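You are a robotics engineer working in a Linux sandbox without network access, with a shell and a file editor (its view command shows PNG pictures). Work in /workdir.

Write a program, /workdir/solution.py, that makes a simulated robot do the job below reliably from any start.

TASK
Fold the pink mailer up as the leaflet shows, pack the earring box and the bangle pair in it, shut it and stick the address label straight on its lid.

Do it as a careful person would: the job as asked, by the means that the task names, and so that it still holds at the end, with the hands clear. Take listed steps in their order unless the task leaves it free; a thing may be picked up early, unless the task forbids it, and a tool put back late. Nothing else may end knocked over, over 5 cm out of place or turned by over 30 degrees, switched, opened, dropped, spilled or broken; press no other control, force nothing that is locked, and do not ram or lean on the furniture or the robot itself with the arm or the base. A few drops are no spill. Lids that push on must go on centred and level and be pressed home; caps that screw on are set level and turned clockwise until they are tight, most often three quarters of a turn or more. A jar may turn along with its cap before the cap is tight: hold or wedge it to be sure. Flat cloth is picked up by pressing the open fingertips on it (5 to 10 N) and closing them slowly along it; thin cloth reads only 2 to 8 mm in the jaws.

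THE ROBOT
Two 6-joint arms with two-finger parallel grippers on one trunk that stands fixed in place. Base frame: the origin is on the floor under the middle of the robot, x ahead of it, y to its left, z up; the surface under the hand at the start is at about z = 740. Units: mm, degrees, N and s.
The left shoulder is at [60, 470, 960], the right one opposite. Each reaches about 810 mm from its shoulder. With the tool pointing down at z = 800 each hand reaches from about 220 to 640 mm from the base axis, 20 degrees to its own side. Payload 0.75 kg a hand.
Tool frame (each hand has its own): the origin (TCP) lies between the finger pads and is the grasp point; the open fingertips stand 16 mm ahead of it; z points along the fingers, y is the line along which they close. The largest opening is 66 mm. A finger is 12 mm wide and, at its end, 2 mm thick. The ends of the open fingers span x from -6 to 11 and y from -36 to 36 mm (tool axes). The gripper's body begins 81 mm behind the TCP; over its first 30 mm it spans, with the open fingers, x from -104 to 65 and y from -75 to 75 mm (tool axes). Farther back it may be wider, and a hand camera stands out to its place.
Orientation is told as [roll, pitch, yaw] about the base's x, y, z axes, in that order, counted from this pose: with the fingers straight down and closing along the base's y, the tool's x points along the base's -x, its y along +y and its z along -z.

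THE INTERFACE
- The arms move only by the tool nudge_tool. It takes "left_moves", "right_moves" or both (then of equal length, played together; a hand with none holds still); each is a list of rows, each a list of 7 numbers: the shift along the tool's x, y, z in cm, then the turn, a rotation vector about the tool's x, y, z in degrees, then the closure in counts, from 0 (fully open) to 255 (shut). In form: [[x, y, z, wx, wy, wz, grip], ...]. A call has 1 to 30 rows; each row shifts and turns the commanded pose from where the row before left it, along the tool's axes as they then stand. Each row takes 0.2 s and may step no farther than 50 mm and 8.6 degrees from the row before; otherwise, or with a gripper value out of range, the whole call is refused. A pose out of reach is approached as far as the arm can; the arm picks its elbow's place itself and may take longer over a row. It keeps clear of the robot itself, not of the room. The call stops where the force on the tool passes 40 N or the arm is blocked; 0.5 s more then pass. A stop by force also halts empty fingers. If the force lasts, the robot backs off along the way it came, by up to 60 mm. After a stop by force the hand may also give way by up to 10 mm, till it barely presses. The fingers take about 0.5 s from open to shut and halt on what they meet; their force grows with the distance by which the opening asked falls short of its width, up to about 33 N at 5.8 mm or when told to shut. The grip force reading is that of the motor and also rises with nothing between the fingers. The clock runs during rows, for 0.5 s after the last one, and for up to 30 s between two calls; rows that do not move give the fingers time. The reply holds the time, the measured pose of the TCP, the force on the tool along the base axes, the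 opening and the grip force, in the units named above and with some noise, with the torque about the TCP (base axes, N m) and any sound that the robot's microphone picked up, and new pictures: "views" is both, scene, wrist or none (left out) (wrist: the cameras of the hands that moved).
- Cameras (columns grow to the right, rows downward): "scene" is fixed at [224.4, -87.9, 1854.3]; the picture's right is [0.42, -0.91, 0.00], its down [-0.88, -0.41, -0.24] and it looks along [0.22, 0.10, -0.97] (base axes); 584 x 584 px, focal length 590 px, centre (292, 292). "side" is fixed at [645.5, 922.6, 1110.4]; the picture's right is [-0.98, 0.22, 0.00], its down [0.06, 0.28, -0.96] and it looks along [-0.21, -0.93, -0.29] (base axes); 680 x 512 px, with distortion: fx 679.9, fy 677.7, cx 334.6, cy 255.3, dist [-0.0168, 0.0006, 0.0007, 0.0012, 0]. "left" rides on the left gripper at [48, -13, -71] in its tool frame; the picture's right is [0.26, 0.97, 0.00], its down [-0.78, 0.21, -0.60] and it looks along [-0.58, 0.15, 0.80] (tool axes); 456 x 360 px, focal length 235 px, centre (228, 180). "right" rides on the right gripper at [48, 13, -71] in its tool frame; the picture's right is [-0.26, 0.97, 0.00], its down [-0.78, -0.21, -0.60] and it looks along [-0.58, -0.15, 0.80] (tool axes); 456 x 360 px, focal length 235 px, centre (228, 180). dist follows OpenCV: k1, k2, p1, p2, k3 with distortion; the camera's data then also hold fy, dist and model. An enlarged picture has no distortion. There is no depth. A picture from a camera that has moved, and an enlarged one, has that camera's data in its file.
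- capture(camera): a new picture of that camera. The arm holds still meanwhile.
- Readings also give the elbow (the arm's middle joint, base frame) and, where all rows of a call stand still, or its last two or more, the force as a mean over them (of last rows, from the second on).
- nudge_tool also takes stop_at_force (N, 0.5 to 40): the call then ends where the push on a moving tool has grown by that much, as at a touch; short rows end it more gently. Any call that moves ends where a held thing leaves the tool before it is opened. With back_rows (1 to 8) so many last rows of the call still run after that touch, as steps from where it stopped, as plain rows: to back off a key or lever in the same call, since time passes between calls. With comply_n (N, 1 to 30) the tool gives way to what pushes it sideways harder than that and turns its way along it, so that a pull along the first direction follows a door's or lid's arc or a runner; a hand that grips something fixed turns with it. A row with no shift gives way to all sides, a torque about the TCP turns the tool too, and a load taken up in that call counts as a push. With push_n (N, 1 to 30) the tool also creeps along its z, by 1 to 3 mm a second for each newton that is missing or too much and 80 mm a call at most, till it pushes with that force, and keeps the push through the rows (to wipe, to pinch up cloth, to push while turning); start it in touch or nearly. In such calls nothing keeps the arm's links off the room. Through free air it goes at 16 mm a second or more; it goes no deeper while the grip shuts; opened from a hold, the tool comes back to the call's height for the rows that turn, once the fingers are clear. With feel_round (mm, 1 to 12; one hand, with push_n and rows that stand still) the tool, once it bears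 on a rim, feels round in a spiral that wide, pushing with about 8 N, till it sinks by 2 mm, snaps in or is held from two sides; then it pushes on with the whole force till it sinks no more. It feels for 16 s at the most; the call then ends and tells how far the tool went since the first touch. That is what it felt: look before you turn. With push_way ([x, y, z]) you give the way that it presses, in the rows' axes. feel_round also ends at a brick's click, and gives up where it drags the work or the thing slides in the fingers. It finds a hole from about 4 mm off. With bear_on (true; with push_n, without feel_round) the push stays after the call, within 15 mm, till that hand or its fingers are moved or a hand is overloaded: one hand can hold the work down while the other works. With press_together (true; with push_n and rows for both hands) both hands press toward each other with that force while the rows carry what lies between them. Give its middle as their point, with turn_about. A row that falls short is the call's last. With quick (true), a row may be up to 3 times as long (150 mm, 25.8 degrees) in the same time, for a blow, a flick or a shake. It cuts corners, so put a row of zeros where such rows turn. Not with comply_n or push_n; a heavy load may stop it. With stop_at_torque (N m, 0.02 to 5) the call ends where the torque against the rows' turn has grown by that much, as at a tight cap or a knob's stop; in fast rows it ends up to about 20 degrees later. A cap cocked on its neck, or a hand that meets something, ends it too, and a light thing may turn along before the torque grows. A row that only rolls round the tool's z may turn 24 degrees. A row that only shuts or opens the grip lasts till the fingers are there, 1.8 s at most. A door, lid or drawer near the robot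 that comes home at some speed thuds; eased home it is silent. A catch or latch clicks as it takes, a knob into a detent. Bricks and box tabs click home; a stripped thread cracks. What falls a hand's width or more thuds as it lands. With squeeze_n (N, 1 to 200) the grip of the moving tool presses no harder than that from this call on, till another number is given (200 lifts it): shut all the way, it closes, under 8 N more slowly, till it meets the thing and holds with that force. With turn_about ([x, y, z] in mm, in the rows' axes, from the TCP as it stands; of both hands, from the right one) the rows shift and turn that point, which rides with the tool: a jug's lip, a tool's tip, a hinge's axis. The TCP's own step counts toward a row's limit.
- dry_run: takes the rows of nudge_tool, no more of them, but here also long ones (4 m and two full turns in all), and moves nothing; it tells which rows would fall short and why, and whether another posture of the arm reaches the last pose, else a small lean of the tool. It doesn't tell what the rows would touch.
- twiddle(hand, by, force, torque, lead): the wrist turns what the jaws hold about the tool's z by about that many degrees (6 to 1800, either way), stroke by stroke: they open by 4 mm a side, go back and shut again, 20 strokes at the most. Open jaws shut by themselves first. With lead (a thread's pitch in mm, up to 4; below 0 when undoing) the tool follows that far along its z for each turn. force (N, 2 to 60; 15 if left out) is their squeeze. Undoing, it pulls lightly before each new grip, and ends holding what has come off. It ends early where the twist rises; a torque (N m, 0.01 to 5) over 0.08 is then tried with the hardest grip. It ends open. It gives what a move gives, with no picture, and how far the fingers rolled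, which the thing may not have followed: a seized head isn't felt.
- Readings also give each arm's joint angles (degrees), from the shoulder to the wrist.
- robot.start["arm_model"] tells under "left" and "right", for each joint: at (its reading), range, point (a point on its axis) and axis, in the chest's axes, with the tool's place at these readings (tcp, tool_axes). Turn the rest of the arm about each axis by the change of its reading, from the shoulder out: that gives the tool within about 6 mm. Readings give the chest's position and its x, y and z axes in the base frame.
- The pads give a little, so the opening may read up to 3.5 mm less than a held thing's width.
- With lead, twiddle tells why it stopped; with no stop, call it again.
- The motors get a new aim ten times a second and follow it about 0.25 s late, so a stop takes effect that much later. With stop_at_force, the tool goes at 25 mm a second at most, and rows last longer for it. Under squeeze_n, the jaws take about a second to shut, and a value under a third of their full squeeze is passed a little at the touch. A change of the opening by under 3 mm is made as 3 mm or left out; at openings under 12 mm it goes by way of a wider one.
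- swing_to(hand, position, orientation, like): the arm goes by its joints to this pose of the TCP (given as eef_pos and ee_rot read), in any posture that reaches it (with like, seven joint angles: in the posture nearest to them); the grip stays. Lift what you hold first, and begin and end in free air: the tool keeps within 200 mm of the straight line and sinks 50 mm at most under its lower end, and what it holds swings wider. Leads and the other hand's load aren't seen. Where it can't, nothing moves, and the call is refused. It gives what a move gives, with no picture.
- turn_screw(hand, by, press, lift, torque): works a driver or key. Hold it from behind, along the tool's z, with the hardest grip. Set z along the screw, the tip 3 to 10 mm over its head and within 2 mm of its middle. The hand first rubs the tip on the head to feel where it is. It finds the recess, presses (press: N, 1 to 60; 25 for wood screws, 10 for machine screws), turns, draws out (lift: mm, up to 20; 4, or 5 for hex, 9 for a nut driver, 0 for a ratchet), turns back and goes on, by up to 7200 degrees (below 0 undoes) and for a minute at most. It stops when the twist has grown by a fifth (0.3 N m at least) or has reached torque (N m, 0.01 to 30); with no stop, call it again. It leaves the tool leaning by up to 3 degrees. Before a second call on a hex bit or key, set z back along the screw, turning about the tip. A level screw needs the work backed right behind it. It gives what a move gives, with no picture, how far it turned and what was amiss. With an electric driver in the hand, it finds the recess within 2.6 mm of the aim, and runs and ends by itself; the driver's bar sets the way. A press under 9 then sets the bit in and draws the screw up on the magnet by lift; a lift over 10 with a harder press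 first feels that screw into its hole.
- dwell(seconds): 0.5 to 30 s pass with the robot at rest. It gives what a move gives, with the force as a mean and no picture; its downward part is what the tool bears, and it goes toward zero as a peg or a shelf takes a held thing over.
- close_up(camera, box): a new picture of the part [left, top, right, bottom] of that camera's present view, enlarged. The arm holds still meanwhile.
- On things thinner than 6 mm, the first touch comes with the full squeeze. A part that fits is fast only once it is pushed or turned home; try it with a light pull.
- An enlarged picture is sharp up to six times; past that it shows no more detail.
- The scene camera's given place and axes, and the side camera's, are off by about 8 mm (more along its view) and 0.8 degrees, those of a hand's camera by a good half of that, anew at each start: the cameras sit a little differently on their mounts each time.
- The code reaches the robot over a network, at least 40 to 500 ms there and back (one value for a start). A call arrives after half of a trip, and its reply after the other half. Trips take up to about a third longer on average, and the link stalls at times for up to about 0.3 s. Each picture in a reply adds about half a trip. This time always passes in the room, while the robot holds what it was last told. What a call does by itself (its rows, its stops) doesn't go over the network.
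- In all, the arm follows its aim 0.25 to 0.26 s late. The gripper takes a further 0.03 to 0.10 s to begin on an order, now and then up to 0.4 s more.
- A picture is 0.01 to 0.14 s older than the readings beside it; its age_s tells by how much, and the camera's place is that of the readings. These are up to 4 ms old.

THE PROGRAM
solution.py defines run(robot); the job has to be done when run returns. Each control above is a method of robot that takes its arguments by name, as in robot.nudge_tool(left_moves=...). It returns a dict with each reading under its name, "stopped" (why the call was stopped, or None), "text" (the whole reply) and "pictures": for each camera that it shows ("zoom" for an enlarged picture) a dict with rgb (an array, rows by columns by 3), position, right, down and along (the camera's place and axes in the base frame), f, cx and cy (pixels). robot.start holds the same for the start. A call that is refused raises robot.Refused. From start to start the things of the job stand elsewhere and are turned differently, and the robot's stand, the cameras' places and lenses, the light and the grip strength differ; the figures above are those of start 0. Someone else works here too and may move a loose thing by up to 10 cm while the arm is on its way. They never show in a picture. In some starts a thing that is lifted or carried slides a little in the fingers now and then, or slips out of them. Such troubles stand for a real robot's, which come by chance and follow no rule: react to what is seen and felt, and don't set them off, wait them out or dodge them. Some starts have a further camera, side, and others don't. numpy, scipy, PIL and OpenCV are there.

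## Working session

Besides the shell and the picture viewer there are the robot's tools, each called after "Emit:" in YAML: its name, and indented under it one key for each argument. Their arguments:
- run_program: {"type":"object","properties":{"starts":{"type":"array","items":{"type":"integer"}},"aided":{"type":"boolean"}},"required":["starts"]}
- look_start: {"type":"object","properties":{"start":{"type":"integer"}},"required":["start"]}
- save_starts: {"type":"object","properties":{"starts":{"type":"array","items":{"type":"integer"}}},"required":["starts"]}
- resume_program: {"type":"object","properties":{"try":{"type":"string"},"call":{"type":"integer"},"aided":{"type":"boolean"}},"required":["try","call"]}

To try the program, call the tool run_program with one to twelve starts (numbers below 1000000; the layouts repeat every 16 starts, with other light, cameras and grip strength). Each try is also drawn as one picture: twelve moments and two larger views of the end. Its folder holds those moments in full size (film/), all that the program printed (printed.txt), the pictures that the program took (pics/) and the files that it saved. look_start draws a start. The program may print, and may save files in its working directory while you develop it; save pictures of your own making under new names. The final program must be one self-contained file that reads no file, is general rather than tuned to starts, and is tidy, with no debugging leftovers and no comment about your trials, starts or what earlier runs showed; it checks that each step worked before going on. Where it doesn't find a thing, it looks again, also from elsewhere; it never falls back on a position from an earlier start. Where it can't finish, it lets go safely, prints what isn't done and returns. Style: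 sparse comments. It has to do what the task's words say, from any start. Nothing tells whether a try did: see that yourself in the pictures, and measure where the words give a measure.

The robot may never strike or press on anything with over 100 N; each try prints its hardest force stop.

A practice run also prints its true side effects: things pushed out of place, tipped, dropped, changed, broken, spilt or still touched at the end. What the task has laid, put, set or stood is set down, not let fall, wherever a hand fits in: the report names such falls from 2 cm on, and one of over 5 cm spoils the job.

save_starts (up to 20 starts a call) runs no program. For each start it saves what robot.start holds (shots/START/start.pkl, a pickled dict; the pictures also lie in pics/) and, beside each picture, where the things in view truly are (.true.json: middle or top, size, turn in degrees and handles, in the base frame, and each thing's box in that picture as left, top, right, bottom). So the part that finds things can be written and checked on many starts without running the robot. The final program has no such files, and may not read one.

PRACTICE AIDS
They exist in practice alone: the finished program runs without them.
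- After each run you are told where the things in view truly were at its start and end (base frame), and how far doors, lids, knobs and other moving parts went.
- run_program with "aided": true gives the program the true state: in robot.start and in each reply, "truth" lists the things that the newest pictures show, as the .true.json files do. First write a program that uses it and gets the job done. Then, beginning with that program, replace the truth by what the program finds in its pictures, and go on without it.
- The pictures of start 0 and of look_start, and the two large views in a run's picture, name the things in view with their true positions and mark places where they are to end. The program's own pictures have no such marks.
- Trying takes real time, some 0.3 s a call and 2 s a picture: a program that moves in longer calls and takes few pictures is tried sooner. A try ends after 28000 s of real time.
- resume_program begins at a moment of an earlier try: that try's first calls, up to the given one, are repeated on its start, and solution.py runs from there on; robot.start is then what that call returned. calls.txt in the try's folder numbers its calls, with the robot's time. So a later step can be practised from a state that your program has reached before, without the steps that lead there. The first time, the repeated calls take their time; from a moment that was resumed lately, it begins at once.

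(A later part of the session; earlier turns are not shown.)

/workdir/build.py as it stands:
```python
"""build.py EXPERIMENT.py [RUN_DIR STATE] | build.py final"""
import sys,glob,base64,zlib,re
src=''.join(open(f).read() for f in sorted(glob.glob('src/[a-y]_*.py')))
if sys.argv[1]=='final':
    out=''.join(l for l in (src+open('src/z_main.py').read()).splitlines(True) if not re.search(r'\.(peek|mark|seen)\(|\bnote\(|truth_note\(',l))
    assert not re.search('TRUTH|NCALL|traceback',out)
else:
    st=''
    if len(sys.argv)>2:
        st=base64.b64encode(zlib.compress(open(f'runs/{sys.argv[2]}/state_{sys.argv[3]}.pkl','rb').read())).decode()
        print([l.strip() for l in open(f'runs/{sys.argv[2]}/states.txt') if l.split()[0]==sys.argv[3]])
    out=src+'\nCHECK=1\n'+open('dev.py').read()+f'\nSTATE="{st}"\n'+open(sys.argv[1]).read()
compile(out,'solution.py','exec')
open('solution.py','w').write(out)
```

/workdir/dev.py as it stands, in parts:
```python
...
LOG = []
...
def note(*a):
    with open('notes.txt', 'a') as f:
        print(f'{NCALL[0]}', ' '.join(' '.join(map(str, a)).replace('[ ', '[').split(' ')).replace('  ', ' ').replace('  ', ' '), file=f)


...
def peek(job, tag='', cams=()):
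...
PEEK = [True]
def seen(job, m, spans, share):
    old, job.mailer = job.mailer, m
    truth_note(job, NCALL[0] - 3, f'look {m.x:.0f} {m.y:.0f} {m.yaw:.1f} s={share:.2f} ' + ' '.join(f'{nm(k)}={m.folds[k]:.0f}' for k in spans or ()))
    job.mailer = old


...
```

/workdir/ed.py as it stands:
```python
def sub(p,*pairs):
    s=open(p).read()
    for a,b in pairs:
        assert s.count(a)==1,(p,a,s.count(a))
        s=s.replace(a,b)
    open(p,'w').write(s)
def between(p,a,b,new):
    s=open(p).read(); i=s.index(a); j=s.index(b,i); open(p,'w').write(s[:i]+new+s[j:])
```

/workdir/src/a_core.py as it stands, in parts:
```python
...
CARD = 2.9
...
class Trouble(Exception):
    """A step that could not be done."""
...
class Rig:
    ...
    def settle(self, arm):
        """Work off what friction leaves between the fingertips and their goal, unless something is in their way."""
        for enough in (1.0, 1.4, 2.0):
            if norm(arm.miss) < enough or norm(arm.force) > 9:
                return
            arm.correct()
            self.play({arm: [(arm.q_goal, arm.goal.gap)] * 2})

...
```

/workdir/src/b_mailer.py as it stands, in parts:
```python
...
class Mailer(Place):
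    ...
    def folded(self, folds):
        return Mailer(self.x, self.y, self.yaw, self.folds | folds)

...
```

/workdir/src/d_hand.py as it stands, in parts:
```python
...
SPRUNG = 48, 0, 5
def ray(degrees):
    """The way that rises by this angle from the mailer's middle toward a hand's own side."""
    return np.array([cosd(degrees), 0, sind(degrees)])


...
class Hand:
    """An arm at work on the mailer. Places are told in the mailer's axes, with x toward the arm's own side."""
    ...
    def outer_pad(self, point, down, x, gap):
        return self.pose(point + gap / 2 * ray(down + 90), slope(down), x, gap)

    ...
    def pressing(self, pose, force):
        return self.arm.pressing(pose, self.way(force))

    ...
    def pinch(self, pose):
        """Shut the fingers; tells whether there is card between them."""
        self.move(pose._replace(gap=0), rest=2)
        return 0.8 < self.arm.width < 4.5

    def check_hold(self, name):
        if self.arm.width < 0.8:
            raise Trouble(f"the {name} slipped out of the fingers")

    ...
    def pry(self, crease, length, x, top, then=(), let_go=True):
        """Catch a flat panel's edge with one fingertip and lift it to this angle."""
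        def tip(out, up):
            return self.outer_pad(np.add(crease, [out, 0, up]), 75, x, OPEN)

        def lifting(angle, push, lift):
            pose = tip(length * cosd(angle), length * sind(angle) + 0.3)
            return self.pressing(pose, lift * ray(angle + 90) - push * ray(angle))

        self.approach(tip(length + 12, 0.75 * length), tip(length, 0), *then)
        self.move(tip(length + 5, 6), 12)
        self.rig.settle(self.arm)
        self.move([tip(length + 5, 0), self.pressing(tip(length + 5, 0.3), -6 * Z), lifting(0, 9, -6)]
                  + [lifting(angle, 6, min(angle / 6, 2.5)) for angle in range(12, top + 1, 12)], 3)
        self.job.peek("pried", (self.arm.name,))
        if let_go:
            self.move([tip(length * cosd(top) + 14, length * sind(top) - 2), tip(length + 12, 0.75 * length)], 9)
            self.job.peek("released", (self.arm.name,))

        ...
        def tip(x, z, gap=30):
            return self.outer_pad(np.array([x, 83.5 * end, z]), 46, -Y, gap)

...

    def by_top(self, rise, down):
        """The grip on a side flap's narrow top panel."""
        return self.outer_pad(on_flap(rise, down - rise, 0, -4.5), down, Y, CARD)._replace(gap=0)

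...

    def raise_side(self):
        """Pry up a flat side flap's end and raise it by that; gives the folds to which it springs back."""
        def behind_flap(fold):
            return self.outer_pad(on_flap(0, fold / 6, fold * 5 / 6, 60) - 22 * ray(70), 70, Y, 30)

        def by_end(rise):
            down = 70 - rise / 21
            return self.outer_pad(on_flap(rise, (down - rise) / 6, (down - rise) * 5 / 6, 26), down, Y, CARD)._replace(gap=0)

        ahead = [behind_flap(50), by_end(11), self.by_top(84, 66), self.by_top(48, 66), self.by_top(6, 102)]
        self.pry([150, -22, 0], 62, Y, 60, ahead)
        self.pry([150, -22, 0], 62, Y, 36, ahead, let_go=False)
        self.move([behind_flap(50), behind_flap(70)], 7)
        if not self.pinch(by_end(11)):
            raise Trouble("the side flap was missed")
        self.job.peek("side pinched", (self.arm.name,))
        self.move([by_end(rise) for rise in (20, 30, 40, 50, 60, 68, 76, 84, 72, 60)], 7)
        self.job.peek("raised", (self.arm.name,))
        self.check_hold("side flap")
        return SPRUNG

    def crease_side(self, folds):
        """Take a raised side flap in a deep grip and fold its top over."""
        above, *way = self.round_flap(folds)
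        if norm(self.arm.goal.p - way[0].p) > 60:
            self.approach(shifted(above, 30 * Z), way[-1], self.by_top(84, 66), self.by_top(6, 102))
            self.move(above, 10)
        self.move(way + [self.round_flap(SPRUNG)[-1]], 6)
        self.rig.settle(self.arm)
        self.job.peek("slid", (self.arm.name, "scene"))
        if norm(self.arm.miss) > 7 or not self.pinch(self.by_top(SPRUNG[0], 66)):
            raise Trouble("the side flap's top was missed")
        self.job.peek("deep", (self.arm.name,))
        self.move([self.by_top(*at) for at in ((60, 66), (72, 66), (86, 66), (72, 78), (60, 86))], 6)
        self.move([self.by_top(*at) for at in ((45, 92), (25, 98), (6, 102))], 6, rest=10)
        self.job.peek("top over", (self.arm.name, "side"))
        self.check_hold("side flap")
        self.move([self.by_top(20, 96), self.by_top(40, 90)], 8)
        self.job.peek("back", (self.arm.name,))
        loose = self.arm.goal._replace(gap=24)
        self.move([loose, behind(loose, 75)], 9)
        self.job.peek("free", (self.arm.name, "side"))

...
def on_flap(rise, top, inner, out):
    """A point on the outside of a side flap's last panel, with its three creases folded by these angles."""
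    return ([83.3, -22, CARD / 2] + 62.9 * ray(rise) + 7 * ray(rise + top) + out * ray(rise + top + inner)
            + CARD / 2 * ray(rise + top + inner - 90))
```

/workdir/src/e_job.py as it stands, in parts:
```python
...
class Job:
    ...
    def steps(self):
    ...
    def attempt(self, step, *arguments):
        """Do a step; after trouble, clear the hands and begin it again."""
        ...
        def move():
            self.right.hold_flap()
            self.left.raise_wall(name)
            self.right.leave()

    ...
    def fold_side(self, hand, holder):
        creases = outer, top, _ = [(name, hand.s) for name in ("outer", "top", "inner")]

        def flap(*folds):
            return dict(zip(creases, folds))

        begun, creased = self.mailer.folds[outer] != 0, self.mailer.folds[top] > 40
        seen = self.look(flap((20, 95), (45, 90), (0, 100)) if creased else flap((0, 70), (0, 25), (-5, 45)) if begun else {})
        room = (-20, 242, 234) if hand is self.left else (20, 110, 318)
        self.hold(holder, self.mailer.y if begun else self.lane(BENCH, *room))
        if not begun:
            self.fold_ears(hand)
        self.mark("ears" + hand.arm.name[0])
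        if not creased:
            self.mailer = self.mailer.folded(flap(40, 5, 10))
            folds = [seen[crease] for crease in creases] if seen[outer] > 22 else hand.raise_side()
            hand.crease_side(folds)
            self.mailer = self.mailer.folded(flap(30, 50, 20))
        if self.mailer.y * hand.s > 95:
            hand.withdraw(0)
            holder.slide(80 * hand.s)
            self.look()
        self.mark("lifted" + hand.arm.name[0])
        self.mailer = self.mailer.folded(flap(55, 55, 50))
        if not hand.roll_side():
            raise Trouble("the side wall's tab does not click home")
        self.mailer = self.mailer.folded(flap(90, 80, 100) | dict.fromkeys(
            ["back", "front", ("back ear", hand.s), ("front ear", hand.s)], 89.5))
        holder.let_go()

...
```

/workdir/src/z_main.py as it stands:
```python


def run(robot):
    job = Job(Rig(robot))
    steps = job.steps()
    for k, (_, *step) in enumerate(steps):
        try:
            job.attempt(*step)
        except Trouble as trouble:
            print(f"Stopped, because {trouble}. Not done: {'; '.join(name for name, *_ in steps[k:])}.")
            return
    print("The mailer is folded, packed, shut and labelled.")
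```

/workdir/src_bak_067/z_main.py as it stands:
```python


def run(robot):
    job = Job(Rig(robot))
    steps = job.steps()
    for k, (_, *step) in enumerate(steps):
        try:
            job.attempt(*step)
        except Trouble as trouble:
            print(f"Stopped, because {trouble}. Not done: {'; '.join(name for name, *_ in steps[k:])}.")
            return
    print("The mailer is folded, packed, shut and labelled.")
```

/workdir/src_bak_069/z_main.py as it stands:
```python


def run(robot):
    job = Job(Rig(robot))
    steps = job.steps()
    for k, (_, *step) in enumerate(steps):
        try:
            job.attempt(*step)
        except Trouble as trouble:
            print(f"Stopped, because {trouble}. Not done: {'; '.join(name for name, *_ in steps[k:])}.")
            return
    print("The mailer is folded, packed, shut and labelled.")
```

```bash
cd /workdir && python3 - <<'E'
from ed import *
sub('src/e_job.py',("""            self.mailer = self.mailer.folded(flap(40, 5, 10))
            folds = [seen[crease] for crease in creases] if seen[outer] > 22 else hand.raise_side()
            hand.crease_side(folds)
""","""            flat = seen[outer] < 22
            if flat:
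                hand.take_side()
            self.mailer = self.mailer.folded(flap(40, 5, 10))
            hand.crease_side(hand.raise_side() if flat else [seen[crease] for crease in creases])
"""))
between('src/d_hand.py','    def raise_side(self):','    def crease_side(','''    def take_side(self):
        """Pry up a flat side flap's end and pinch it."""
        def behind_flap(fold):
            return self.outer_pad(on_flap(0, fold / 6, fold * 5 / 6, 60) - 22 * ray(70), 70, Y, 30)

        ahead = [behind_flap(50), self.by_end(11), self.by_top(84, 66), self.by_top(48, 66), self.by_top(6, 102)]
        self.pry([150, -22, 0], 62, Y, 60, ahead)
        self.pry([150, -22, 0], 62, Y, 36, ahead, let_go=False)
        self.move([behind_flap(50), behind_flap(70)], 7)
        if not self.pinch(self.by_end(11)):
            raise Trouble("the side flap was missed")
        self.job.peek("side pinched", (self.arm.name,))

    def raise_side(self):
        """Raise a side flap by its pinched end; gives the folds to which it springs back."""
        self.move([self.by_end(rise) for rise in (20, 30, 40, 50, 60, 68, 76, 84, 72, 60)], 7)
        self.job.peek("raised", (self.arm.name,))
        self.check_hold("side flap")
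        return SPRUNG

''')
sub('src/d_hand.py',('''    def by_top(self, rise, down):''','''    def by_end(self, rise):
        """The grip on a side flap's last panel."""
        down = 70 - rise / 21
        return self.outer_pad(on_flap(rise, (down - rise) / 6, (down - rise) * 5 / 6, 26), down, Y, CARD)._replace(gap=0)

    def by_top(self, rise, down):'''),
("""        self.move(tip(length + 5, 6), 12)
        self.rig.settle(self.arm)
        self.move([tip(length + 5, 0), self.pressing(tip(length + 5, 0.3), -6 * Z), lifting(0, 9, -6)]""",
"""        self.move(tip(1.12 * length, 6), 12)
        self.rig.settle(self.arm)
        self.move([tip(1.12 * length, 0), self.pressing(tip(1.12 * length, 0.3), -6 * Z), lifting(0, 9, -6)]"""))
E
cat dev.py; cat lg.py; cat t37.py
```

```text
# ================= development layer
import re, pickle, io, base64, zlib, sys, traceback, time
np.set_printoptions(precision=1, suppress=True, linewidth=200)
LOG = []
NCALL = [0]
TRUTH = {}
SEEN = {}
_call = Rig.call


def _logged(self, name, **k):
    NCALL[0] += 1
    try:
        r = _call(self, name, **k)
    except Exception as e:
        LOG.append(dict(n=NCALL[0], name=name, refused=str(e)))
        raise
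    e = dict(n=NCALL[0], name=name, args=k, reply={a: b for a, b in r.items() if a != 'pictures'},
             here={a.name: tuple(a.here) for a in self.arms}, goal={a.name: tuple(a.goal) for a in self.arms},
             q={a.name: a.q.copy() for a in self.arms}, cams={})
    for c, pic in (r.get('pictures') or {}).items():
        cam = Camera.of(pic)
        if c in ('left', 'right'):
            cam = getattr(self, c).camera(pic)
        elif c == 'scene' or k.get('camera') == 'scene':
            cam = cam._replace(R=self.scene.R, p=self.scene.p)
        e['cams'][c] = tuple(cam._replace(rgb=None))
    tr = r.get('truth')
    if tr and r.get('pictures'):
        for t in (tr['things'] if isinstance(tr, dict) else tr):
            TRUTH[t['name']] = dict(t, n=NCALL[0])
    LOG.append(e)
    snd = [l for l in r.get('text', '').split('\n') if re.search('sound|click|thud|hear|stopp', l, re.I)]
    if snd:
        note('  SOUND', snd)
    return r


Rig.call = _logged
SHORT = {'front wall': 'F', 'back wall': 'B', 'lid': 'lid', 'tuck flap': 'tuck'}
for _s in ('left', 'right'):
    for _a, _b in [('outer wall', 'o'), ('wall top', 't'), ('inner wall', 'i'), ('front ear', 'fe'), ('back ear', 'be'), ('lid wing', 'w')]:
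        SHORT[f'{_s} {_a}'] = _s[0].upper() + _b


def note(*a):
    with open('notes.txt', 'a') as f:
        print(f'{NCALL[0]}', ' '.join(' '.join(map(str, a)).replace('[ ', '[').split(' ')).replace('  ', ' ').replace('  ', ' '), file=f)


def arms_note(job, tag=''):
    out = []
    for a in job.rig.arms:
        if job.mailer is not None and norm(job.mailer.own(a.here.p)) < 530 and norm(a.here.p - SEEN.get(a.name, 0)) + abs(a.width - SEEN.get(a.name + 'w', 0)) > 0.7:
            SEEN[a.name], SEEN[a.name + 'w'] = a.here.p, a.width
            out.append(f'{a.name[0].upper()} {job.mailer.own(a.here.p)} miss {a.miss @ job.mailer.R} w {a.width} F {np.round(a.force @ job.mailer.R).astype(int)}')
    snd = [l for l in LOG[-1].get('reply', {}).get('text', '').split('\n') if l and not l.startswith(('left_', 'right_', 'chest', 't:')) and 'joints allow' not in l] if LOG else ''
    note(tag, ' | '.join(out), snd or '')


def peek(job, tag='', cams=()):
    n0 = NCALL[0]
    arms_note(job, tag)
    if not cams or not PEEK[0]:
        return
    for c in cams:
        if isinstance(c, str) and c == 'side' and job.side_pic is None:
            c = 'scene'
        if isinstance(c, str) and c == 'side':
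            cam = Camera.of(job.side_pic)
            px = cam.project(job.mailer.at([0, 20, 50]))
            h = 170 * cam.f / norm(cam.p - job.mailer.at([0, 0, 0]))
            x0, y0 = np.clip(px[0] - 1.2 * h, 0, 680 - 2.4 * h), np.clip(px[1] - .9 * h, 0, 512 - 1.8 * h)
            job.rig.call('close_up', camera='side', box=[int(x0), int(y0), int(x0 + 2.4 * h), int(y0 + 1.8 * h)])
        elif isinstance(c, Place):
            job.rig.overview(c.at([[-70, -70, 0], [70, 70, 0], [70, -70, 0], [-70, 70, 0]]))
            if job.side_pic is not None:
                cam = Camera.of(job.side_pic); px = cam.project(c.p); h = max(70 * cam.f / norm(cam.p - c.p), 45)
                x0, y0 = np.clip(px[0] - 1.2 * h, 0, 680 - 2.4 * h), np.clip(px[1] - .9 * h, 0, 512 - 1.8 * h)
                job.rig.call('close_up', camera='side', box=[int(x0), int(y0), int(x0 + 2.4 * h), int(y0 + 1.8 * h)])
        elif not isinstance(c, str):
            job.rig.overview(job.mailer.at(c))
        elif c == 'scene':
            job.rig.overview(job.mailer.at([[-220, -120, 0], [220, -120, 0], [-150, 200, 0], [150, 200, 0]]))
        else:
            job.rig.call('capture', camera=c)
    truth_note(job, n0)


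PEEK = [True]


def seen(job, m, spans, share):
    old, job.mailer = job.mailer, m
    truth_note(job, NCALL[0] - 3, f'look {m.x:.0f} {m.y:.0f} {m.yaw:.1f} s={share:.2f} ' + ' '.join(f'{nm(k)}={m.folds[k]:.0f}' for k in spans or ()))
    job.mailer = old


def nm(k): return {'front':'F','back':'B'}.get(k,k) if isinstance(k,str) else ('R' if k[1]>0 else 'L')+''.join(w[0] for w in k[0].split())


def truth_note(job, n0, head='  '):
    if not TRUTH:
        return head.strip() and note(head)
    s = ' '.join(f"{SHORT.get(k[12:], k[12:])}={v['now']:.0f}" for k, v in sorted(TRUTH.items()) if v['n'] > n0 and 'now' in v and abs(v['now']) >= 1)
    m = TRUTH.get('pink mailer')
    l = TRUTH.get('address label')
    if l and l['n'] > n0 and job.mailer.folds['lid'] > 45:
        s += f" LABEL {l['centre']} {job.mailer.own(l['centre'])} yaw {l['yaw']} tilt {l.get('tilt')} z {l.get('foot_top_z')} size {l['size']}"
    note(head, 'T:', s, '|', m and m['n'] > n0 and f"{job.mailer.own(m['centre'])} {wrap(m['yaw'] - job.mailer.yaw):.0f} {m.get('tilt')}")


class _P(pickle.Pickler):
    def persistent_id(self, o):
        if isinstance(o, type) and globals().get(o.__name__) is o and o.__module__ == Job.__module__:
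            return 'c:' + o.__name__
        if o is ROBOT[0]:
            return 'robot'
        if isinstance(o, np.ndarray) and o.ndim == 3 and o.dtype == np.uint8 and o.size > 1e5:
            return 'img:%d,%d,%d' % o.shape


class _U(pickle.Unpickler):
    def persistent_load(self, i):
        if i == 'robot':
            return ROBOT[0]
        if i.startswith('img:'):
            return np.zeros([int(v) for v in i[4:].split(',')], np.uint8)
        return globals()[i[2:]]


ROBOT = [None]


def checkpoint(job, name):
    b = io.BytesIO()
    job.rig.heard = ''
    _P(b).dump((NCALL[0], job))
    open(f'state_{name}.pkl', 'wb').write(b.getvalue())
    open('states.txt', 'a').write(f'{name} {NCALL[0]}\n')


Job.peek, Job.seen, Job.mark = peek, seen, checkpoint


def run(robot):
    ROBOT[0] = robot
    try:
        if STATE:
            NCALL[0], job = _U(io.BytesIO(zlib.decompress(base64.b64decode(STATE)))).load()
        else:
            job = Job(Rig(robot))
            job.side_pic = robot.start['pictures'].get('side')
        try:
            experiment(job)
        finally:
            checkpoint(job, 'end')
    except Exception:
        note(traceback.format_exc())
        print(traceback.format_exc()[-600:])
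    finally:
        pickle.dump(LOG, open('log.pkl', 'wb'))


def _hexa(a, b, step=9):
    """surface points of the solid between two rectangles (x0,x1,y0,y1,z)"""
    a, b = np.array(a, float), np.array(b, float); out = []
    n = int(abs(a[4] - b[4]) / step) + 2
    for k, t in enumerate(np.linspace(0, 1, n)):
        x0, x1, y0, y1, z = a + t * (b - a)
        xs, ys = np.linspace(x0, x1, int(abs(x1 - x0) / step) + 2), np.linspace(y0, y1, int(abs(y1 - y0) / step) + 2)
        out += [(x, y, z) for i, x in enumerate(xs) for j, y in enumerate(ys) if k in (0, n - 1) or i in (0, len(xs) - 1) or j in (0, len(ys) - 1)]
    return np.array(out)


_FINGER = np.vstack([_hexa((-1.5, 8.5, 0, 2.4, 16), (-28, 22, 4.5, 27, -43), 5), _hexa((-28, 22, 4.5, 27, -43), (-20, 20, 5, 27, -81))])
_BODY = {s: dict(rail=_hexa((-38, 38, -75, 75, -81), (-38, 38, -75, 75, -112)), body=_hexa((-35, 35, -40, 40, -112), (-30, 30, -30, 30, -225), 14),
                 d405=np.vstack([_hexa((-108, -66, -22, 22, -81), (-116, -70, -22, 22, -130)), _hexa((-66, -30, -15, 15, -105), (-66, -30, -15, 15, -150))]),
                 cam=_hexa((42, 65, -13 * s - 12, -13 * s + 12, -64), (42, 65, -13 * s - 12, -13 * s + 12, -92))) for s in (1, -1)}


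def hand_parts(arm, pose):
    f = _FINGER + [0, pose.gap / 2, 0]
    parts = dict(_BODY[arm.side], fingers=np.vstack([f, f * [1, -1, 1]]))
    return {k: (v - TIP) @ pose.R.T + pose.p for k, v in parts.items()}


def clearance(job, poses):
    from scipy.spatial import cKDTree
    P = {a: hand_parts(a, p) for a, p in poses.items()}
    out = {}
    for a, parts in P.items():
        body = np.vstack([v for k, v in parts.items() if k != 'fingers'])
        out['table ' + a.name] = body[:, 2].min() - TABLE
        out['plate ' + a.name] = np.maximum(body[:, 0] - 178, body[:, 2] - 834).min()
    A, B = [np.vstack(list(p.values())) for p in P.values()]
    out['hands'] = cKDTree(A).query(B)[0].min()
    return out


_play = Rig.play


def _checked(self, tracks, **k):
    worst = {}
    n = max(map(len, tracks.values()))
    for i in list(range(0, n, 3)) + [n - 1]:
        poses = {a: a.pose_at(*tracks[a][min(i, len(tracks[a]) - 1)]) if a in tracks and norm(a.miss) < 5 else a.here for a in self.arms}
        for key, v in clearance(None, poses).items():
            worst[key] = min(worst.get(key, 1e9), v)
    bad = {k: round(v) for k, v in worst.items() if v < (20 if k == 'hands' else 8)}
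    if bad:
        note('  TIGHT', bad)
    return _play(self, tracks, **k)


if 'CHECK' in globals():
    Rig.play = _checked
"""lg.py RUN STATE from to : the calls in the mailer's axes"""
from off import *
run,st,a,b=sys.argv[1],sys.argv[2],int(sys.argv[3]),int(sys.argv[4])
m=state(run,st).mailer
if len(sys.argv)>5: m=Mailer(*map(float,sys.argv[5:8]))
for e in log(run):
    if a<=e['n']<=b and 'args' in e:
        out=[]
        for arm in ('left','right'):
            if arm+'_moves' in e['args'] or e['args'].get('hand')==arm:
                h,g=Pose(*e['here'][arm]),Pose(*e['goal'][arm])
                out.append(f"{arm[0]} n={len(e['args'].get(arm+'_moves',[]))} {m.own(h.p)} miss {(h.p-g.p)@m.R} rot {turn_of(h.R@g.R.T)@m.R} w {h.gap} F {np.round(np.array(e['reply'][arm+'_contact_force'])@m.R).astype(int)}")
        tf=true_folds(e) if e['cams'] else {}
        print(e['n'],e['name'][:5],' | '.join(out).replace('[ ','[').replace('  ',' ').replace('  ',' '),' '.join(f'{nm(k)}={v:.0f}' for k,v in tf.items() if abs(v)>1))
from off import *
run,st,a,b=sys.argv[1],sys.argv[2],int(sys.argv[3]),int(sys.argv[4])
m=state(run,st).mailer
for e in log(run):
    if a<=e['n']<=b and 'args' in e:
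        out=[]
        for arm in ('left','right'):
            if arm+'_contact_force' not in e['reply']: continue
            h,g=Pose(*e['here'][arm]),Pose(*e['goal'][arm])
            out.append(f"{arm[0]} n={len(e['args'].get(arm+'_moves',[]))} {m.own(h.p)} miss {(h.p-g.p)@m.R} w {h.gap} F {np.round(np.array(e['reply'][arm+'_contact_force'])@m.R).astype(int)}")
        print(e['n'],e['name'][:5],' | '.join(out).replace('[ ','[').replace('  ',' ').replace('  ',' '))
```

```bash
cd /workdir && cat > x/injp.py <<'E'
PEEK[0]=False
FIRST,LAST=0,4
def experiment(job):
    todo={}
    _pry=Hand.pry
    def pry(self,crease,length,x,top,then=(),let_go=True):
        mode=todo.get(self.s) if length>60 else None
        if mode:
            if not let_go: todo.pop(self.s)
            note('INJECT',mode)
            top={'low':24 if let_go else 12,'first':top if let_go else 0}[mode]
            if not let_go:
                crease=np.add(crease,[25,0,0])
        return _pry(self,crease,length,x,top,then,let_go)
    Hand.pry=pry
    for k,(name,*step) in enumerate(job.steps()):
        if k==1:
            n=int(abs(job.mailer.x+job.mailer.y))%2
            todo.update([{1:'low',-1:'first'},{1:'first',-1:'low'}][n])
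        if FIRST<=k<=LAST:
            note('==',k,name,LOG[-1]['reply'].get('t') if LOG else ''); job.mark(f's{k}'); job.attempt(*step)
E
python3 build.py x/injp.py
```

```text
(no output)
```

Emit:
run_program:
  starts: [303,319,312,314]
  aided: true

```text
start 303: the program ran to its end; ended at 719 s after 315 calls; force stops 0; side effects: none; picture: runs/071_start303/film.png
truly, at the start (base frame, mm): pink mailer middle [382.0, -136.0, 741.0], turned -109.0 degrees; earring box middle [479.0, 177.0, 760.0], turned -115.0 degrees; pink mailer inside top [386.0, -137.0, 743.0], turned -109.0 degrees; bangle pair middle [388.0, 230.0, 761.0], turned -121.0 degrees; address label middle [429.0, -462.0, 815.0], turned -115.0 degrees; pink mailer right outer wall middle [345.0, -245.0, 741.0], turned to -0.0 degrees (shut 90.0, open 0.0); pink mailer right wall top middle [334.0, -278.0, 741.0], turned to -0.0 degrees (shut 90.0, open 0.0); pink mailer right back ear middle [427.0, -259.0, 741.0], turned to 0.0 degrees (shut 90.0, open 0.0); pink mailer right front ear middle [272.0, -207.0, 741.0], turned to -0.0 degrees (shut 90.0, open 0.0); pink mailer right inner wall middle [323.0, -310.0, 741.0], turned to -0.0 degrees (shut 90.0, open 0.0); pink mailer back wall middle [461.0, -162.0, 741.0], turned to -0.0 degrees (shut 90.0, open 0.0); pink mailer front wall middle [304.0, -109.0, 741.0], turned to 0.0 degrees (shut 90.0, open 0.0); pink mailer right lid wing middle [507.0, -278.0, 741.0], turned to 0.0 degrees (shut 90.0, open 0.0); pink mailer lid middle [538.0, -188.0, 741.0], turned to -0.0 degrees (shut 90.0, open 0.0); pink mailer left front ear middle [338.0, -12.0, 741.0], turned to -0.0 degrees (shut 90.0, open 0.0);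 pink mailer left inner wall middle [441.0, 39.0, 741.0], turned to -0.0 degrees (shut 90.0, open 0.0)
truly, at the end (base frame, mm): pink mailer middle [376.0, -2.0, 741.0], turned -89.0 degrees; earring box middle [479.0, 177.0, 760.0], turned -115.0 degrees; pink mailer inside top [380.0, -2.0, 743.0], turned -89.0 degrees; bangle pair middle [388.0, 230.0, 761.0], turned -121.0 degrees; address label middle [429.0, -462.0, 815.0], turned -115.0 degrees; label feeder middle [473.0, -482.0, 777.0], turned -115.0 degrees; pink mailer left lid wing middle [427.0, 94.0, 854.0], turned to 1.1 degrees (shut 90.0, open 0.0); order board middle [431.0, 205.0, 745.0], turned -121.0 degrees; pink mailer left wall top middle [374.0, 78.0, 805.0], turned to 82.8 degrees (shut 90.0, open 0.0); pink mailer left back ear middle [403.0, 79.0, 772.0], turned to 89.4 degrees (shut 90.0, open 0.0); pink mailer left outer wall middle [374.0, 81.0, 773.0], turned to 89.6 degrees (shut 90.0, open 0.0); pink mailer tuck flap middle [432.0, -1.0, 932.0], turned to -0.0 degrees (shut 90.0, open 0.0); pink mailer left inner wall middle [374.0, 74.0, 775.0], turned to 96.5 degrees (shut 90.0, open 0.0); pink mailer left front ear middle [345.0, 77.0, 772.0], turned to 89.5 degrees (shut 90.0, open 0.0); pink mailer right lid wing middle [429.0, -96.0, 854.0], turned to 8.1 degrees (shut 90.0, open 0.0); pink mailer lid middle [430.0, -1.0, 854.0], turned to -1.1 degrees (shut 90.0, open 0.0)
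truly, parts that move: pink mailer right outer wall turns from 90 (shut) to 0 (open) degrees: -0 at the start, -18.9 to 89.9 on the way, 89.6 at the end; pink mailer right wall top turns from 90 (shut) to 0 (open) degrees: -0 at the start, -0.5 to 98.2 on the way, 80.1 at the end; pink mailer right back ear turns from 90 (shut) to 0 (open) degrees: 0 at the start, -29.9 to 159.5 on the way, 89.5 at the end; pink mailer right front ear turns from 90 (shut) to 0 (open) degrees: -0 at the start, -27.8 to 158.7 on the way, 89.5 at the end; pink mailer right inner wall turns from 90 (shut) to 0 (open) degrees: -0 at the start, -0 to 109 on the way, 99.2 at the end; pink mailer back wall turns from 90 (shut) to 0 (open) degrees: -0 at the start, -0.2 to 146.6 on the way, 89.3 at the end; pink mailer front wall turns from 90 (shut) to 0 (open) degrees: 0 at the start, 0 to 148.5 on the way, 90.1 at the end; pink mailer right lid wing turns from 90 (shut) to 0 (open) degrees: 0 at the start, -2 to 10.5 on the way, 8.1 at the end

start 319: the program ran to its end; ended at 771 s after 305 calls; force stops 0; side effects: none; picture: runs/071_start319/film.png
truly, at the start (base frame, mm): pink mailer middle [382.0, -136.0, 741.0], turned -109.0 degrees; earring box middle [479.0, 177.0, 760.0], turned -115.0 degrees; pink mailer inside top [386.0, -137.0, 743.0], turned -109.0 degrees; bangle pair middle [388.0, 230.0, 761.0], turned -121.0 degrees; address label middle [429.0, -462.0, 815.0], turned -115.0 degrees; pink mailer right outer wall middle [345.0, -245.0, 741.0], turned to -0.0 degrees (shut 90.0, open 0.0); pink mailer right wall top middle [334.0, -278.0, 741.0], turned to -0.0 degrees (shut 90.0, open 0.0); pink mailer right back ear middle [427.0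, -259.0, 741.0], turned to 0.0 degrees (shut 90.0, open 0.0); pink mailer right front ear middle [272.0, -207.0, 741.0], turned to -0.0 degrees (shut 90.0, open 0.0); pink mailer right inner wall middle [323.0, -310.0, 741.0], turned to -0.0 degrees (shut 90.0, open 0.0); pink mailer back wall middle [461.0, -162.0, 741.0], turned to -0.0 degrees (shut 90.0, open 0.0); pink mailer front wall middle [304.0, -109.0, 741.0], turned to 0.0 degrees (shut 90.0, open 0.0); pink mailer right lid wing middle [507.0, -278.0, 741.0], turned to 0.0 degrees (shut 90.0, open 0.0); pink mailer lid middle [538.0, -188.0, 741.0], turned to -0.0 degrees (shut 90.0, open 0.0); pink mailer left front ear middle [338.0, -12.0, 741.0], turned to -0.0 degrees (shut 90.0, open 0.0); pink mailer left outer wall middle [419.0, -27.0, 741.0], turned to -0.0 degrees (shut 90.0, open 0.0)
truly, at the end (base frame, mm): pink mailer middle [376.0, -7.0, 741.0], turned -89.0 degrees; earring box middle [479.0, 177.0, 760.0], turned -115.0 degrees; pink mailer inside top [380.0, -7.0, 743.0], turned -89.0 degrees; bangle pair middle [388.0, 230.0, 761.0], turned -121.0 degrees; address label middle [429.0, -462.0, 815.0], turned -115.0 degrees; label feeder middle [473.0, -482.0, 777.0], turned -115.0 degrees; pink mailer left lid wing middle [426.0, 89.0, 854.0], turned to 1.1 degrees (shut 90.0, open 0.0); order board middle [431.0, 205.0, 745.0], turned -121.0 degrees; pink mailer left wall top middle [374.0, 74.0, 805.0], turned to 84.2 degrees (shut 90.0, open 0.0); pink mailer left back ear middle [403.0, 74.0, 772.0], turned to 89.4 degrees (shut 90.0, open 0.0); pink mailer left outer wall middle [374.0, 77.0, 773.0], turned to 89.6 degrees (shut 90.0, open 0.0); pink mailer tuck flap middle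 [429.0, -6.0, 932.0], turned to 0.0 degrees (shut 90.0, open 0.0); pink mailer left inner wall middle [374.0, 70.0, 775.0], turned to 95.1 degrees (shut 90.0, open 0.0); pink mailer left front ear middle [345.0, 73.0, 772.0], turned to 89.4 degrees (shut 90.0, open 0.0); pink mailer right lid wing middle [428.0, -101.0, 854.0], turned to 3.6 degrees (shut 90.0, open 0.0); pink mailer lid middle [428.0, -6.0, 854.0], turned to -0.2 degrees (shut 90.0, open 0.0)
truly, parts that move: pink mailer right outer wall turns from 90 (shut) to 0 (open) degrees: -0 at the start, -8.4 to 89.9 on the way, 89.6 at the end; pink mailer right wall top turns from 90 (shut) to 0 (open) degrees: -0 at the start, -0.5 to 98.9 on the way, 80.5 at the end; pink mailer right back ear turns from 90 (shut) to 0 (open) degrees: 0 at the start, -27 to 157.4 on the way, 89.5 at the end; pink mailer right front ear turns from 90 (shut) to 0 (open) degrees: -0 at the start, -26.1 to 159.4 on the way, 89.5 at the end; pink mailer right inner wall turns from 90 (shut) to 0 (open) degrees: -0 at the start, -0 to 108.4 on the way, 98.7 at the end; pink mailer back wall turns from 90 (shut) to 0 (open) degrees: -0 at the start, -0.1 to 146.1 on the way, 89.7 at the end; pink mailer front wall turns from 90 (shut) to 0 (open) degrees: 0 at the start, 0 to 147.6 on the way, 89.7 at the end; pink mailer right lid wing turns from 90 (shut) to 0 (open) degrees: 0 at the start, -0.8 to 3.9 on the way, 3.6 at the end

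start 312: the program ran to its end; ended at 743 s after 320 calls; force stops 1, the hardest at 40 N; side effects: none; picture: runs/071_start312/film.png
truly, at the start (base frame, mm): pink mailer middle [308.0, -62.0, 741.0], turned -73.0 degrees; earring box middle [494.0, 299.0, 760.0], turned -101.0 degrees; pink mailer inside top [312.0, -61.0, 743.0], turned -73.0 degrees; bangle pair middle [394.0, 329.0, 761.0], turned -107.0 degrees; address label middle [365.0, -367.0, 815.0], turned -56.0 degrees; order board middle [442.0, 314.0, 745.0], turned -107.0 degrees; pink mailer left inner wall middle [255.0, 114.0, 741.0], turned to -0.0 degrees (shut 90.0, open 0.0); pink mailer left back ear middle [357.0, 60.0, 741.0], turned to 0.0 degrees (shut 90.0, open 0.0); pink mailer left lid wing middle [438.0, 77.0, 741.0], turned to 0.0 degrees (shut 90.0, open 0.0); pink mailer left wall top middle [265.0, 82.0, 741.0], turned to -0.0 degrees (shut 90.0, open 0.0); pink mailer left outer wall middle [275.0, 48.0, 741.0], turned to -0.0 degrees (shut 90.0, open 0.0); pink mailer front wall middle [229.0, -86.0, 741.0], turned to 0.0 degrees (shut 90.0, open 0.0); pink mailer right front ear middle [259.0, -183.0, 741.0], turned to -0.0 degrees (shut 90.0, open 0.0); pink mailer right outer wall middle [341.0, -172.0, 741.0], turned to -0.0 degrees (shut 90.0, open 0.0); pink mailer left front ear middle [200.0, 13.0, 741.0], turned to -0.0 degrees (shut 90.0, open 0.0); pink mailer back wall middle [388.0, -38.0, 741.0], turned to -0.0 degrees (shut 90.0, open 0.0)
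truly, at the end (base frame, mm): pink mailer middle [367.0, 64.0, 741.0], turned -89.0 degrees; earring box middle [494.0, 299.0, 760.0], turned -101.0 degrees; pink mailer inside top [371.0, 64.0, 743.0], turned -89.0 degrees; bangle pair middle [394.0, 329.0, 761.0], turned -107.0 degrees; address label middle [365.0, -367.0, 815.0], turned -56.0 degrees; label feeder middle [404.0, -340.0, 777.0], turned -56.0 degrees; order board middle [442.0, 314.0, 745.0], turned -107.0 degrees; pink mailer left lid wing middle [417.0, 160.0, 854.0], turned to -1.2 degrees (shut 90.0, open 0.0); pink mailer left wall top middle [365.0, 144.0, 805.0], turned to 80.7 degrees (shut 90.0, open 0.0); pink mailer left back ear middle [394.0, 145.0, 772.0], turned to 89.5 degrees (shut 90.0, open 0.0); pink mailer tuck flap middle [420.0, 65.0, 932.0], turned to -0.0 degrees (shut 90.0, open 0.0); pink mailer left outer wall middle [365.0, 147.0, 773.0], turned to 89.6 degrees (shut 90.0, open 0.0); pink mailer left inner wall middle [365.0, 140.0, 775.0], turned to 98.5 degrees (shut 90.0, open 0.0); pink mailer left front ear middle [336.0, 143.0, 771.0], turned to 89.5 degrees (shut 90.0, open 0.0); pink mailer lid middle [419.0, 65.0, 854.0], turned to -0.2 degrees (shut 90.0, open 0.0); pink mailer right lid wing middle [421.0, -30.0, 854.0], turned to 1.5 degrees (shut 90.0, open 0.0)
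truly, parts that move: pink mailer left inner wall turns from 90 (shut) to 0 (open) degrees: -0 at the start, -0 to 109.2 on the way, 98.5 at the end; pink mailer left back ear turns from 90 (shut) to 0 (open) degrees: 0 at the start, -39.6 to 161.6 on the way, 89.5 at the end; pink mailer left lid wing turns from 90 (shut) to 0 (open) degrees: 0 at the start, -1.5 to 3.1 on the way, -1.2 at the end; pink mailer left wall top turns from 90 (shut) to 0 (open) degrees: -0 at the start, -0.4 to 98.5 on the way, 80.7 at the end; pink mailer left outer wall turns from 90 (shut) to 0 (open) degrees: -0 at the start, -0.2 to 89.9 on the way, 89.6 at the end; pink mailer front wall turns from 90 (shut) to 0 (open) degrees: 0 at the start, 0 to 148.7 on the way, 90.2 at the end; pink mailer right front ear turns from 90 (shut) to 0 (open) degrees: -0 at the start, -37.7 to 161.5 on the way, 89.5 at the end; pink mailer right outer wall turns from 90 (shut) to 0 (open) degrees: -0 at the start, -8.8 to 90.4 on the way, 89.6 at the end

start 314: the program ran to its end; ended at 695 s after 298 calls; force stops 0; side effects: none; picture: runs/071_start314/film.png
truly, at the start (base frame, mm): pink mailer middle [293.0, 7.0, 741.0], turned -88.0 degrees; earring box middle [357.0, 300.0, 760.0], turned 118.0 degrees; pink mailer inside top [297.0, 7.0, 743.0], turned -88.0 degrees; bangle pair middle [454.0, 339.0, 761.0], turned 112.0 degrees; address label middle [402.0, -362.0, 815.0], turned -100.0 degrees; pink mailer left inner wall middle [286.0, 191.0, 741.0], turned to -0.0 degrees (shut 90.0, open 0.0); pink mailer left wall top middle [287.0, 157.0, 741.0], turned to -0.0 degrees (shut 90.0, open 0.0); order board middle [408.0, 320.0, 745.0], turned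 112.0 degrees; pink mailer left back ear middle [371.0, 113.0, 741.0], turned to 0.0 degrees (shut 90.0, open 0.0); pink mailer left outer wall middle [289.0, 122.0, 741.0], turned to -0.0 degrees (shut 90.0, open 0.0); pink mailer right outer wall middle [297.0, -108.0, 741.0], turned to -0.0 degrees (shut 90.0, open 0.0); pink mailer right wall top middle [299.0, -142.0, 741.0], turned to -0.0 degrees (shut 90.0, open 0.0); pink mailer right front ear middle [215.0, -98.0, 741.0], turned to -0.0 degrees (shut 90.0, open 0.0); pink mailer right inner wall middle [300.0, -176.0, 741.0], turned to -0.0 degrees (shut 90.0, open 0.0); pink mailer left lid wing middle [454.0, 108.0, 741.0], turned to 0.0 degrees (shut 90.0, open 0.0); pink mailer right back ear middle [378.0, -92.0, 741.0], turned to 0.0 degrees (shut 90.0, open 0.0)
truly, at the end (base frame, mm): pink mailer middle [365.0, 24.0, 741.0], turned -90.0 degrees; earring box middle [357.0, 300.0, 760.0], turned 118.0 degrees; pink mailer inside top [369.0, 24.0, 743.0], turned -90.0 degrees; bangle pair middle [454.0, 339.0, 761.0], turned 112.0 degrees; address label middle [402.0, -362.0, 815.0], turned -100.0 degrees; label feeder middle [449.0, -370.0, 777.0], turned -100.0 degrees; order board middle [408.0, 321.0, 745.0], turned 112.0 degrees; pink mailer left lid wing middle [418.0, 119.0, 854.0], turned to 1.1 degrees (shut 90.0, open 0.0); pink mailer left wall top middle [364.0, 104.0, 805.0], turned to 80.9 degrees (shut 90.0, open 0.0); pink mailer left back ear middle [394.0, 104.0, 772.0], turned to 89.5 degrees (shut 90.0, open 0.0); pink mailer right lid wing middle [416.0, -70.0, 854.0], turned to 7.6 degrees (shut 90.0, open 0.0); pink mailer left outer wall middle [364.0, 108.0, 773.0],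 turned to 89.6 degrees (shut 90.0, open 0.0); pink mailer tuck flap middle [421.0, 24.0, 932.0], turned to -0.0 degrees (shut 90.0, open 0.0); pink mailer left inner wall middle [365.0, 100.0, 775.0], turned to 98.3 degrees (shut 90.0, open 0.0); pink mailer left front ear middle [336.0, 104.0, 771.0], turned to 89.5 degrees (shut 90.0, open 0.0); pink mailer right wall top middle [366.0, -56.0, 805.0], turned to 80.1 degrees (shut 90.0, open 0.0)
truly, parts that move: pink mailer left inner wall turns from 90 (shut) to 0 (open) degrees: -0 at the start, -0.1 to 106.5 on the way, 98.3 at the end; pink mailer left wall top turns from 90 (shut) to 0 (open) degrees: -0 at the start, -0.2 to 99 on the way, 80.9 at the end; pink mailer left back ear turns from 90 (shut) to 0 (open) degrees: 0 at the start, -40.8 to 155.7 on the way, 89.5 at the end; pink mailer left outer wall turns from 90 (shut) to 0 (open) degrees: -0 at the start, -0.4 to 90.3 on the way, 89.6 at the end; pink mailer right outer wall turns from 90 (shut) to 0 (open) degrees: -0 at the start, -5.5 to 89.9 on the way, 89.6 at the end; pink mailer right wall top turns from 90 (shut) to 0 (open) degrees: -0 at the start, -0.4 to 98 on the way, 80.1 at the end; pink mailer right front ear turns from 90 (shut) to 0 (open) degrees: -0 at the start, -35.1 to 162 on the way, 89.5 at the end; pink mailer right inner wall turns from 90 (shut) to 0 (open) degrees: -0 at the start, -0 to 108.8 on the way, 99.2 at the end
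```

```bash
cd /workdir; for s in 303 319 312 314; do echo "#### $s"; grep -E "==|INJECT|TROUBLE|Trouble|SOUND|TIGHT" runs/071_start$s/notes.txt | cut -c1-190 | grep -v '^ *raise'; done
```

```text
#### 303
0 == 0 find the things 
52 == 1 fold the back wall up None
102 == 2 fold the front wall up None
140 == 3 lock the left side wall None
173 INJECT first
180 INJECT first
205  SOUND ['stopped in row 7 (left hand): the held thing left the tool; the commanded pose is now the measured one']
209  SOUND ['heard: click']
213 == 4 lock the right side wall 479.4
244 INJECT low
251 INJECT low
257 TROUBLE Traceback (most recent call last):
<run_path>.Trouble: the side flap was missed
304  SOUND ['stopped in row 8 (right hand): the held thing left the tool; the commanded pose is now the measured one']
311  SOUND ['heard: click']
#### 319
0 == 0 find the things 
52 == 1 fold the back wall up None
102 == 2 fold the front wall up None
140 == 3 lock the left side wall None
172 INJECT first
180 INJECT first
203  TIGHT {'hands': 19}
204  SOUND ['stopped in row 7 (left hand): the held thing left the tool; the commanded pose is now the measured one']
205  SOUND ['heard: click']
212 == 4 lock the right side wall 521.9
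242 INJECT low
249 INJECT low
256 TROUBLE Traceback (most recent call last):
<run_path>.Trouble: the side flap was missed
301  SOUND ['heard: click']
#### 312
0 == 0 find the things 
55 == 1 fold the back wall up None
94 == 2 fold the front wall up None
119  SOUND ['stopped in row 2 (right hand): the force on the tool passed its limit at 40 N (the readings are from after the stop); the commanded pose is now the measured one']
119 TROUBLE y}, step=step, **options)
<run_path>.Trouble: the arm was stopped: stopped in row 2 (right hand): the force on the tool passed its limit at 40 N (the readings are from after the stop); the commanded pose is now the m
155 == 3 lock the left side wall None
187 INJECT first
195 INJECT first
218  SOUND ['stopped in row 9 (left hand): the held thing left the tool; the commanded pose is now the measured one']
223  SOUND ['heard: click']
228 == 4 lock the right side wall 522.7
260 INJECT low
265 INJECT low
272 TROUBLE Traceback (most recent call last):
<run_path>.Trouble: the side flap was missed
312  SOUND ['heard: click', 'stopped in row 7 (right hand): the held thing left the tool; the commanded pose is now the measured one']
#### 314
0 == 0 find the things 
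55 == 1 fold the back wall up None
97 == 2 fold the front wall up None
135 == 3 lock the left side wall None
167 INJECT first
176 INJECT first
197  SOUND ['stopped in row 7 (left hand): the held thing left the tool; the commanded pose is now the measured one']
201  SOUND ['heard: click']
205 == 4 lock the right side wall 463.3
235 INJECT low
242 INJECT low
249 TROUBLE Traceback (most recent call last):
<run_path>.Trouble: the side flap was missed
294  SOUND ['heard: click']
```

```bash
cd /workdir && python3 t37.py 071_start312 s2 108 124; sed -n '/^94 ==/,/^155/p' runs/071_start312/notes.txt | cut -c1-260 | head -30
```

```text
108 nudge l n=0 [-325.9 98.9 218.9] miss [-0.5 -0.2 -0.4] w 0.0 F [1 2 1] | r n=7 [177.6 40.9 6.5] miss [-5.3 5.2 13.3] w 0.0 F [2 -2 24]
109 nudge l n=10 [-113. -31.6 43.7] miss [0.2 -1.6 0. ] w 65.9 F [-3 -2 0] | r n=0 [177.6 41. 6.5] miss [-5.3 5.2 13.3] w 0.0 F [2 -2 24]
110 nudge l n=3 [-107.7 -30.6 14.3] miss [-0.8 -0.5 -0.2] w 65.9 F [-2 0 1] | r n=0 [177.6 41. 6.5] miss [-5.3 5.2 13.3] w 0.0 F [2 -1 25]
111 nudge l n=27 [-83.7 -32.1 43.1] miss [-4.4 2.8 -1.8] w 65.9 F [-2 1 -2] | r n=0 [177.8 41.1 6.4] miss [-5.1 5.3 13.3] w 0.0 F [4 -3 26]
112 nudge l n=5 [-112.2 -28.9 44.5] miss [1. 1.1 0.8] w 65.9 F [3 1 -1] | r n=0 [177.8 41.1 6.4] miss [-5.1 5.3 13.3] w 0.0 F [3 -2 25]
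113 nudge l n=14 [-145.5 -34.6 66.8] miss [0.1 0.3 1.4] w 29.2 F [1 0 0] | r n=0 [177.8 41.1 6.4] miss [-5.1 5.3 13.3] w 0.0 F [3 -2 25]
114 nudge l n=1 [-145.5 -34.6 66.8] miss [0. 0.3 1.4] w 29.2 F [1 2 0] | r n=0 [177.8 41.1 6.4] miss [-5.1 5.3 13.3] w 0.0 F [4 -2 23]
115 nudge l n=7 [-126.3 -36.6 14.4] miss [-0.7 -1.3 -0. ] w 29.2 F [-1 0 1] | r n=0 [177.8 41.1 6.4] miss [-5.1 5.3 13.3] w 0.0 F [2 -2 25]
116 nudge l n=2 [-125.4 -36.7 14.2] miss [0.1 -1.5 -0.2] w 29.2 F [-2 -2 0] | r n=0 [177.8 41.1 6.4] miss [-5.1 5.3 13.3] w 0.0 F [3 -2 25]
117 nudge l n=2 [-124.6 -35. 14.4] miss [0.9 0.3 -0. ] w 29.2 F [1 1 0] | r n=0 [177.8 41.1 6.4] miss [-5.1 5.3 13.3] w 0.0 F [3 -1 25]
118 nudge l n=12 [-97.1 -35.2 12. ] miss [-0.6 0.6 -0.4] w 8.5 F [-3 -1 1] | r n=0 [177.8 41.1 6.4] miss [-5.1 5.3 13.3] w 0.0 F [3 -2 24]
119 nudge l n=3 [-95.5 -35. 12.4] miss [0.4 0.8 0.7] w 1.9 F [0 -1 0] | r n=0 [177.5 41.4 6.6] miss [-5.4 5.6 13.4] w 0.0 F [0 -1 2]
120 swing l n=0 [-95.7 -35.1 12.4] miss [0.2 0.7 0.7] w 1.9 F [1 -1 0] | r n=0 [177. 41. 7.] miss [-5.9 5.2 13.8] w 0.0 F [-1 0 -1]
121 nudge l n=4 [-95.6 -34.9 12.5] miss [-0.1 0.1 0.2] w 20.0 F [-1 0 -1] | r n=0 [177.2 40.9 6.7] miss [-5.7 5.1 13.5] w 0.0 F [0 -1 0]
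122 nudge l n=13 [-126.8 -34.4 98.8] miss [-0.7 0.2 -1.5] w 19.6 F [0 0 -2] | r n=0 [177.4 41.1 6.7] miss [-5.5 5.4 13.5] w 0.0 F [1 -2 0]
123 nudge l n=9 [-281.1 140.2 291.2] miss [0.5 -0.6 -1.2] w 19.6 F [0 0 -1] | r n=0 [177.2 41.1 6.6] miss [-5.7 5.4 13.4] w 0.0 F [0 0 0]
124 swing l n=0 [-281. 140.2 291.8] miss [0.6 -0.6 -0.6] w 19.6 F [0 1 -2] | r n=0 [177.4 40.8 6.6] miss [-5.4 5. 13.4] w 0.0 F [-2 0 -1]
94 == 2 fold the front wall up None
95 look 316 -25 -88.5 s=0.97 B=87 F=2 Rfe=2 Lfe=0 T: Lbe=-12 Rbe=-14 Rw=1 | [0.8 -3.5 1. ] 0 0
105 look 361 -19 -89.5 s=0.97 B=87 T: Lbe=-12 Rw=1 | [1. -3.3 1. ] 1 0
111 pried L [-77.4 -79.6 43.1] miss [-4.4 2.7 -1.8] w 65.9 F [-2 1 -2] | R [182.7 -1.7 6.4] miss [-5.2 5.2 13.3] w 0.0 F [4 -3 26] 
112 released L [-106. -76.9 44.5] miss [1. 1.1 0.8] w 65.9 F [3 1 -1] 
119  SOUND ['stopped in row 2 (right hand): the force on the tool passed its limit at 40 N (the readings are from after the stop); the commanded pose is now the measured one']
119 TROUBLE y}, step=step, **options)
 ~~~~~~~~~~~~~^^^^^^^^^^^^^^^^^^^^^^^^^^^^^^^^^^^^^^^
 File "solution.py", line 340, in move
 self.play({arm: track[1:] + track[-1:] * rest for arm, track in tracks.items()}, **options)
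 ~~~~~~~~~^^^^^^^^^^^^^^^^^^^^^^^^^^^^^^^^^^^^^^^^^^^^^^^^^^^^^^^^^^^^^^^^^^^^^^^^^^^^^^^^^^
 File "solution.py", line 2015, in _checked
 return _play(self, tracks, **k)
 File "solution.py", line 320, in play
 raise Trouble(f"the arm was stopped: {reply['stopped']}")
<run_path>.Trouble: the arm was stopped: stopped in row 2 (right hand): the force on the tool passed its limit at 40 N (the readings are from after the stop); the commanded pose is now the measured one

128 look 361 -19 -88.9 s=0.90 B=85 F=0 Rfe=2 Lfe=19 T: Lbe=-12 Rw=1 | [0.6 -2.2 2. ] -0 0
135 pried L [-75.5 -79.1 43.8] miss [-2.4 3.1 -1.2] w 65.9 F [-1 0 -1] | R [181.2 -2.1 6.3] miss [-6.6 5. 13.2] w 0.0 F [2 -2 25] ['stops so far: 1, the hardest at 40 N']
136 released L [-104.9 -76.3 44.3] miss [2.2 1.7 0.5] w 65.9 F [3 1 -2] ['stops so far: 1, the hardest at 40 N']
155 look 367 -22 -90.8 s=0.97 B=84 F=89 Rfe=-19 Lfe=-14 T: Lbe=-12 Rw=1 | [0.8 -2.5 2. ] -0 0
```

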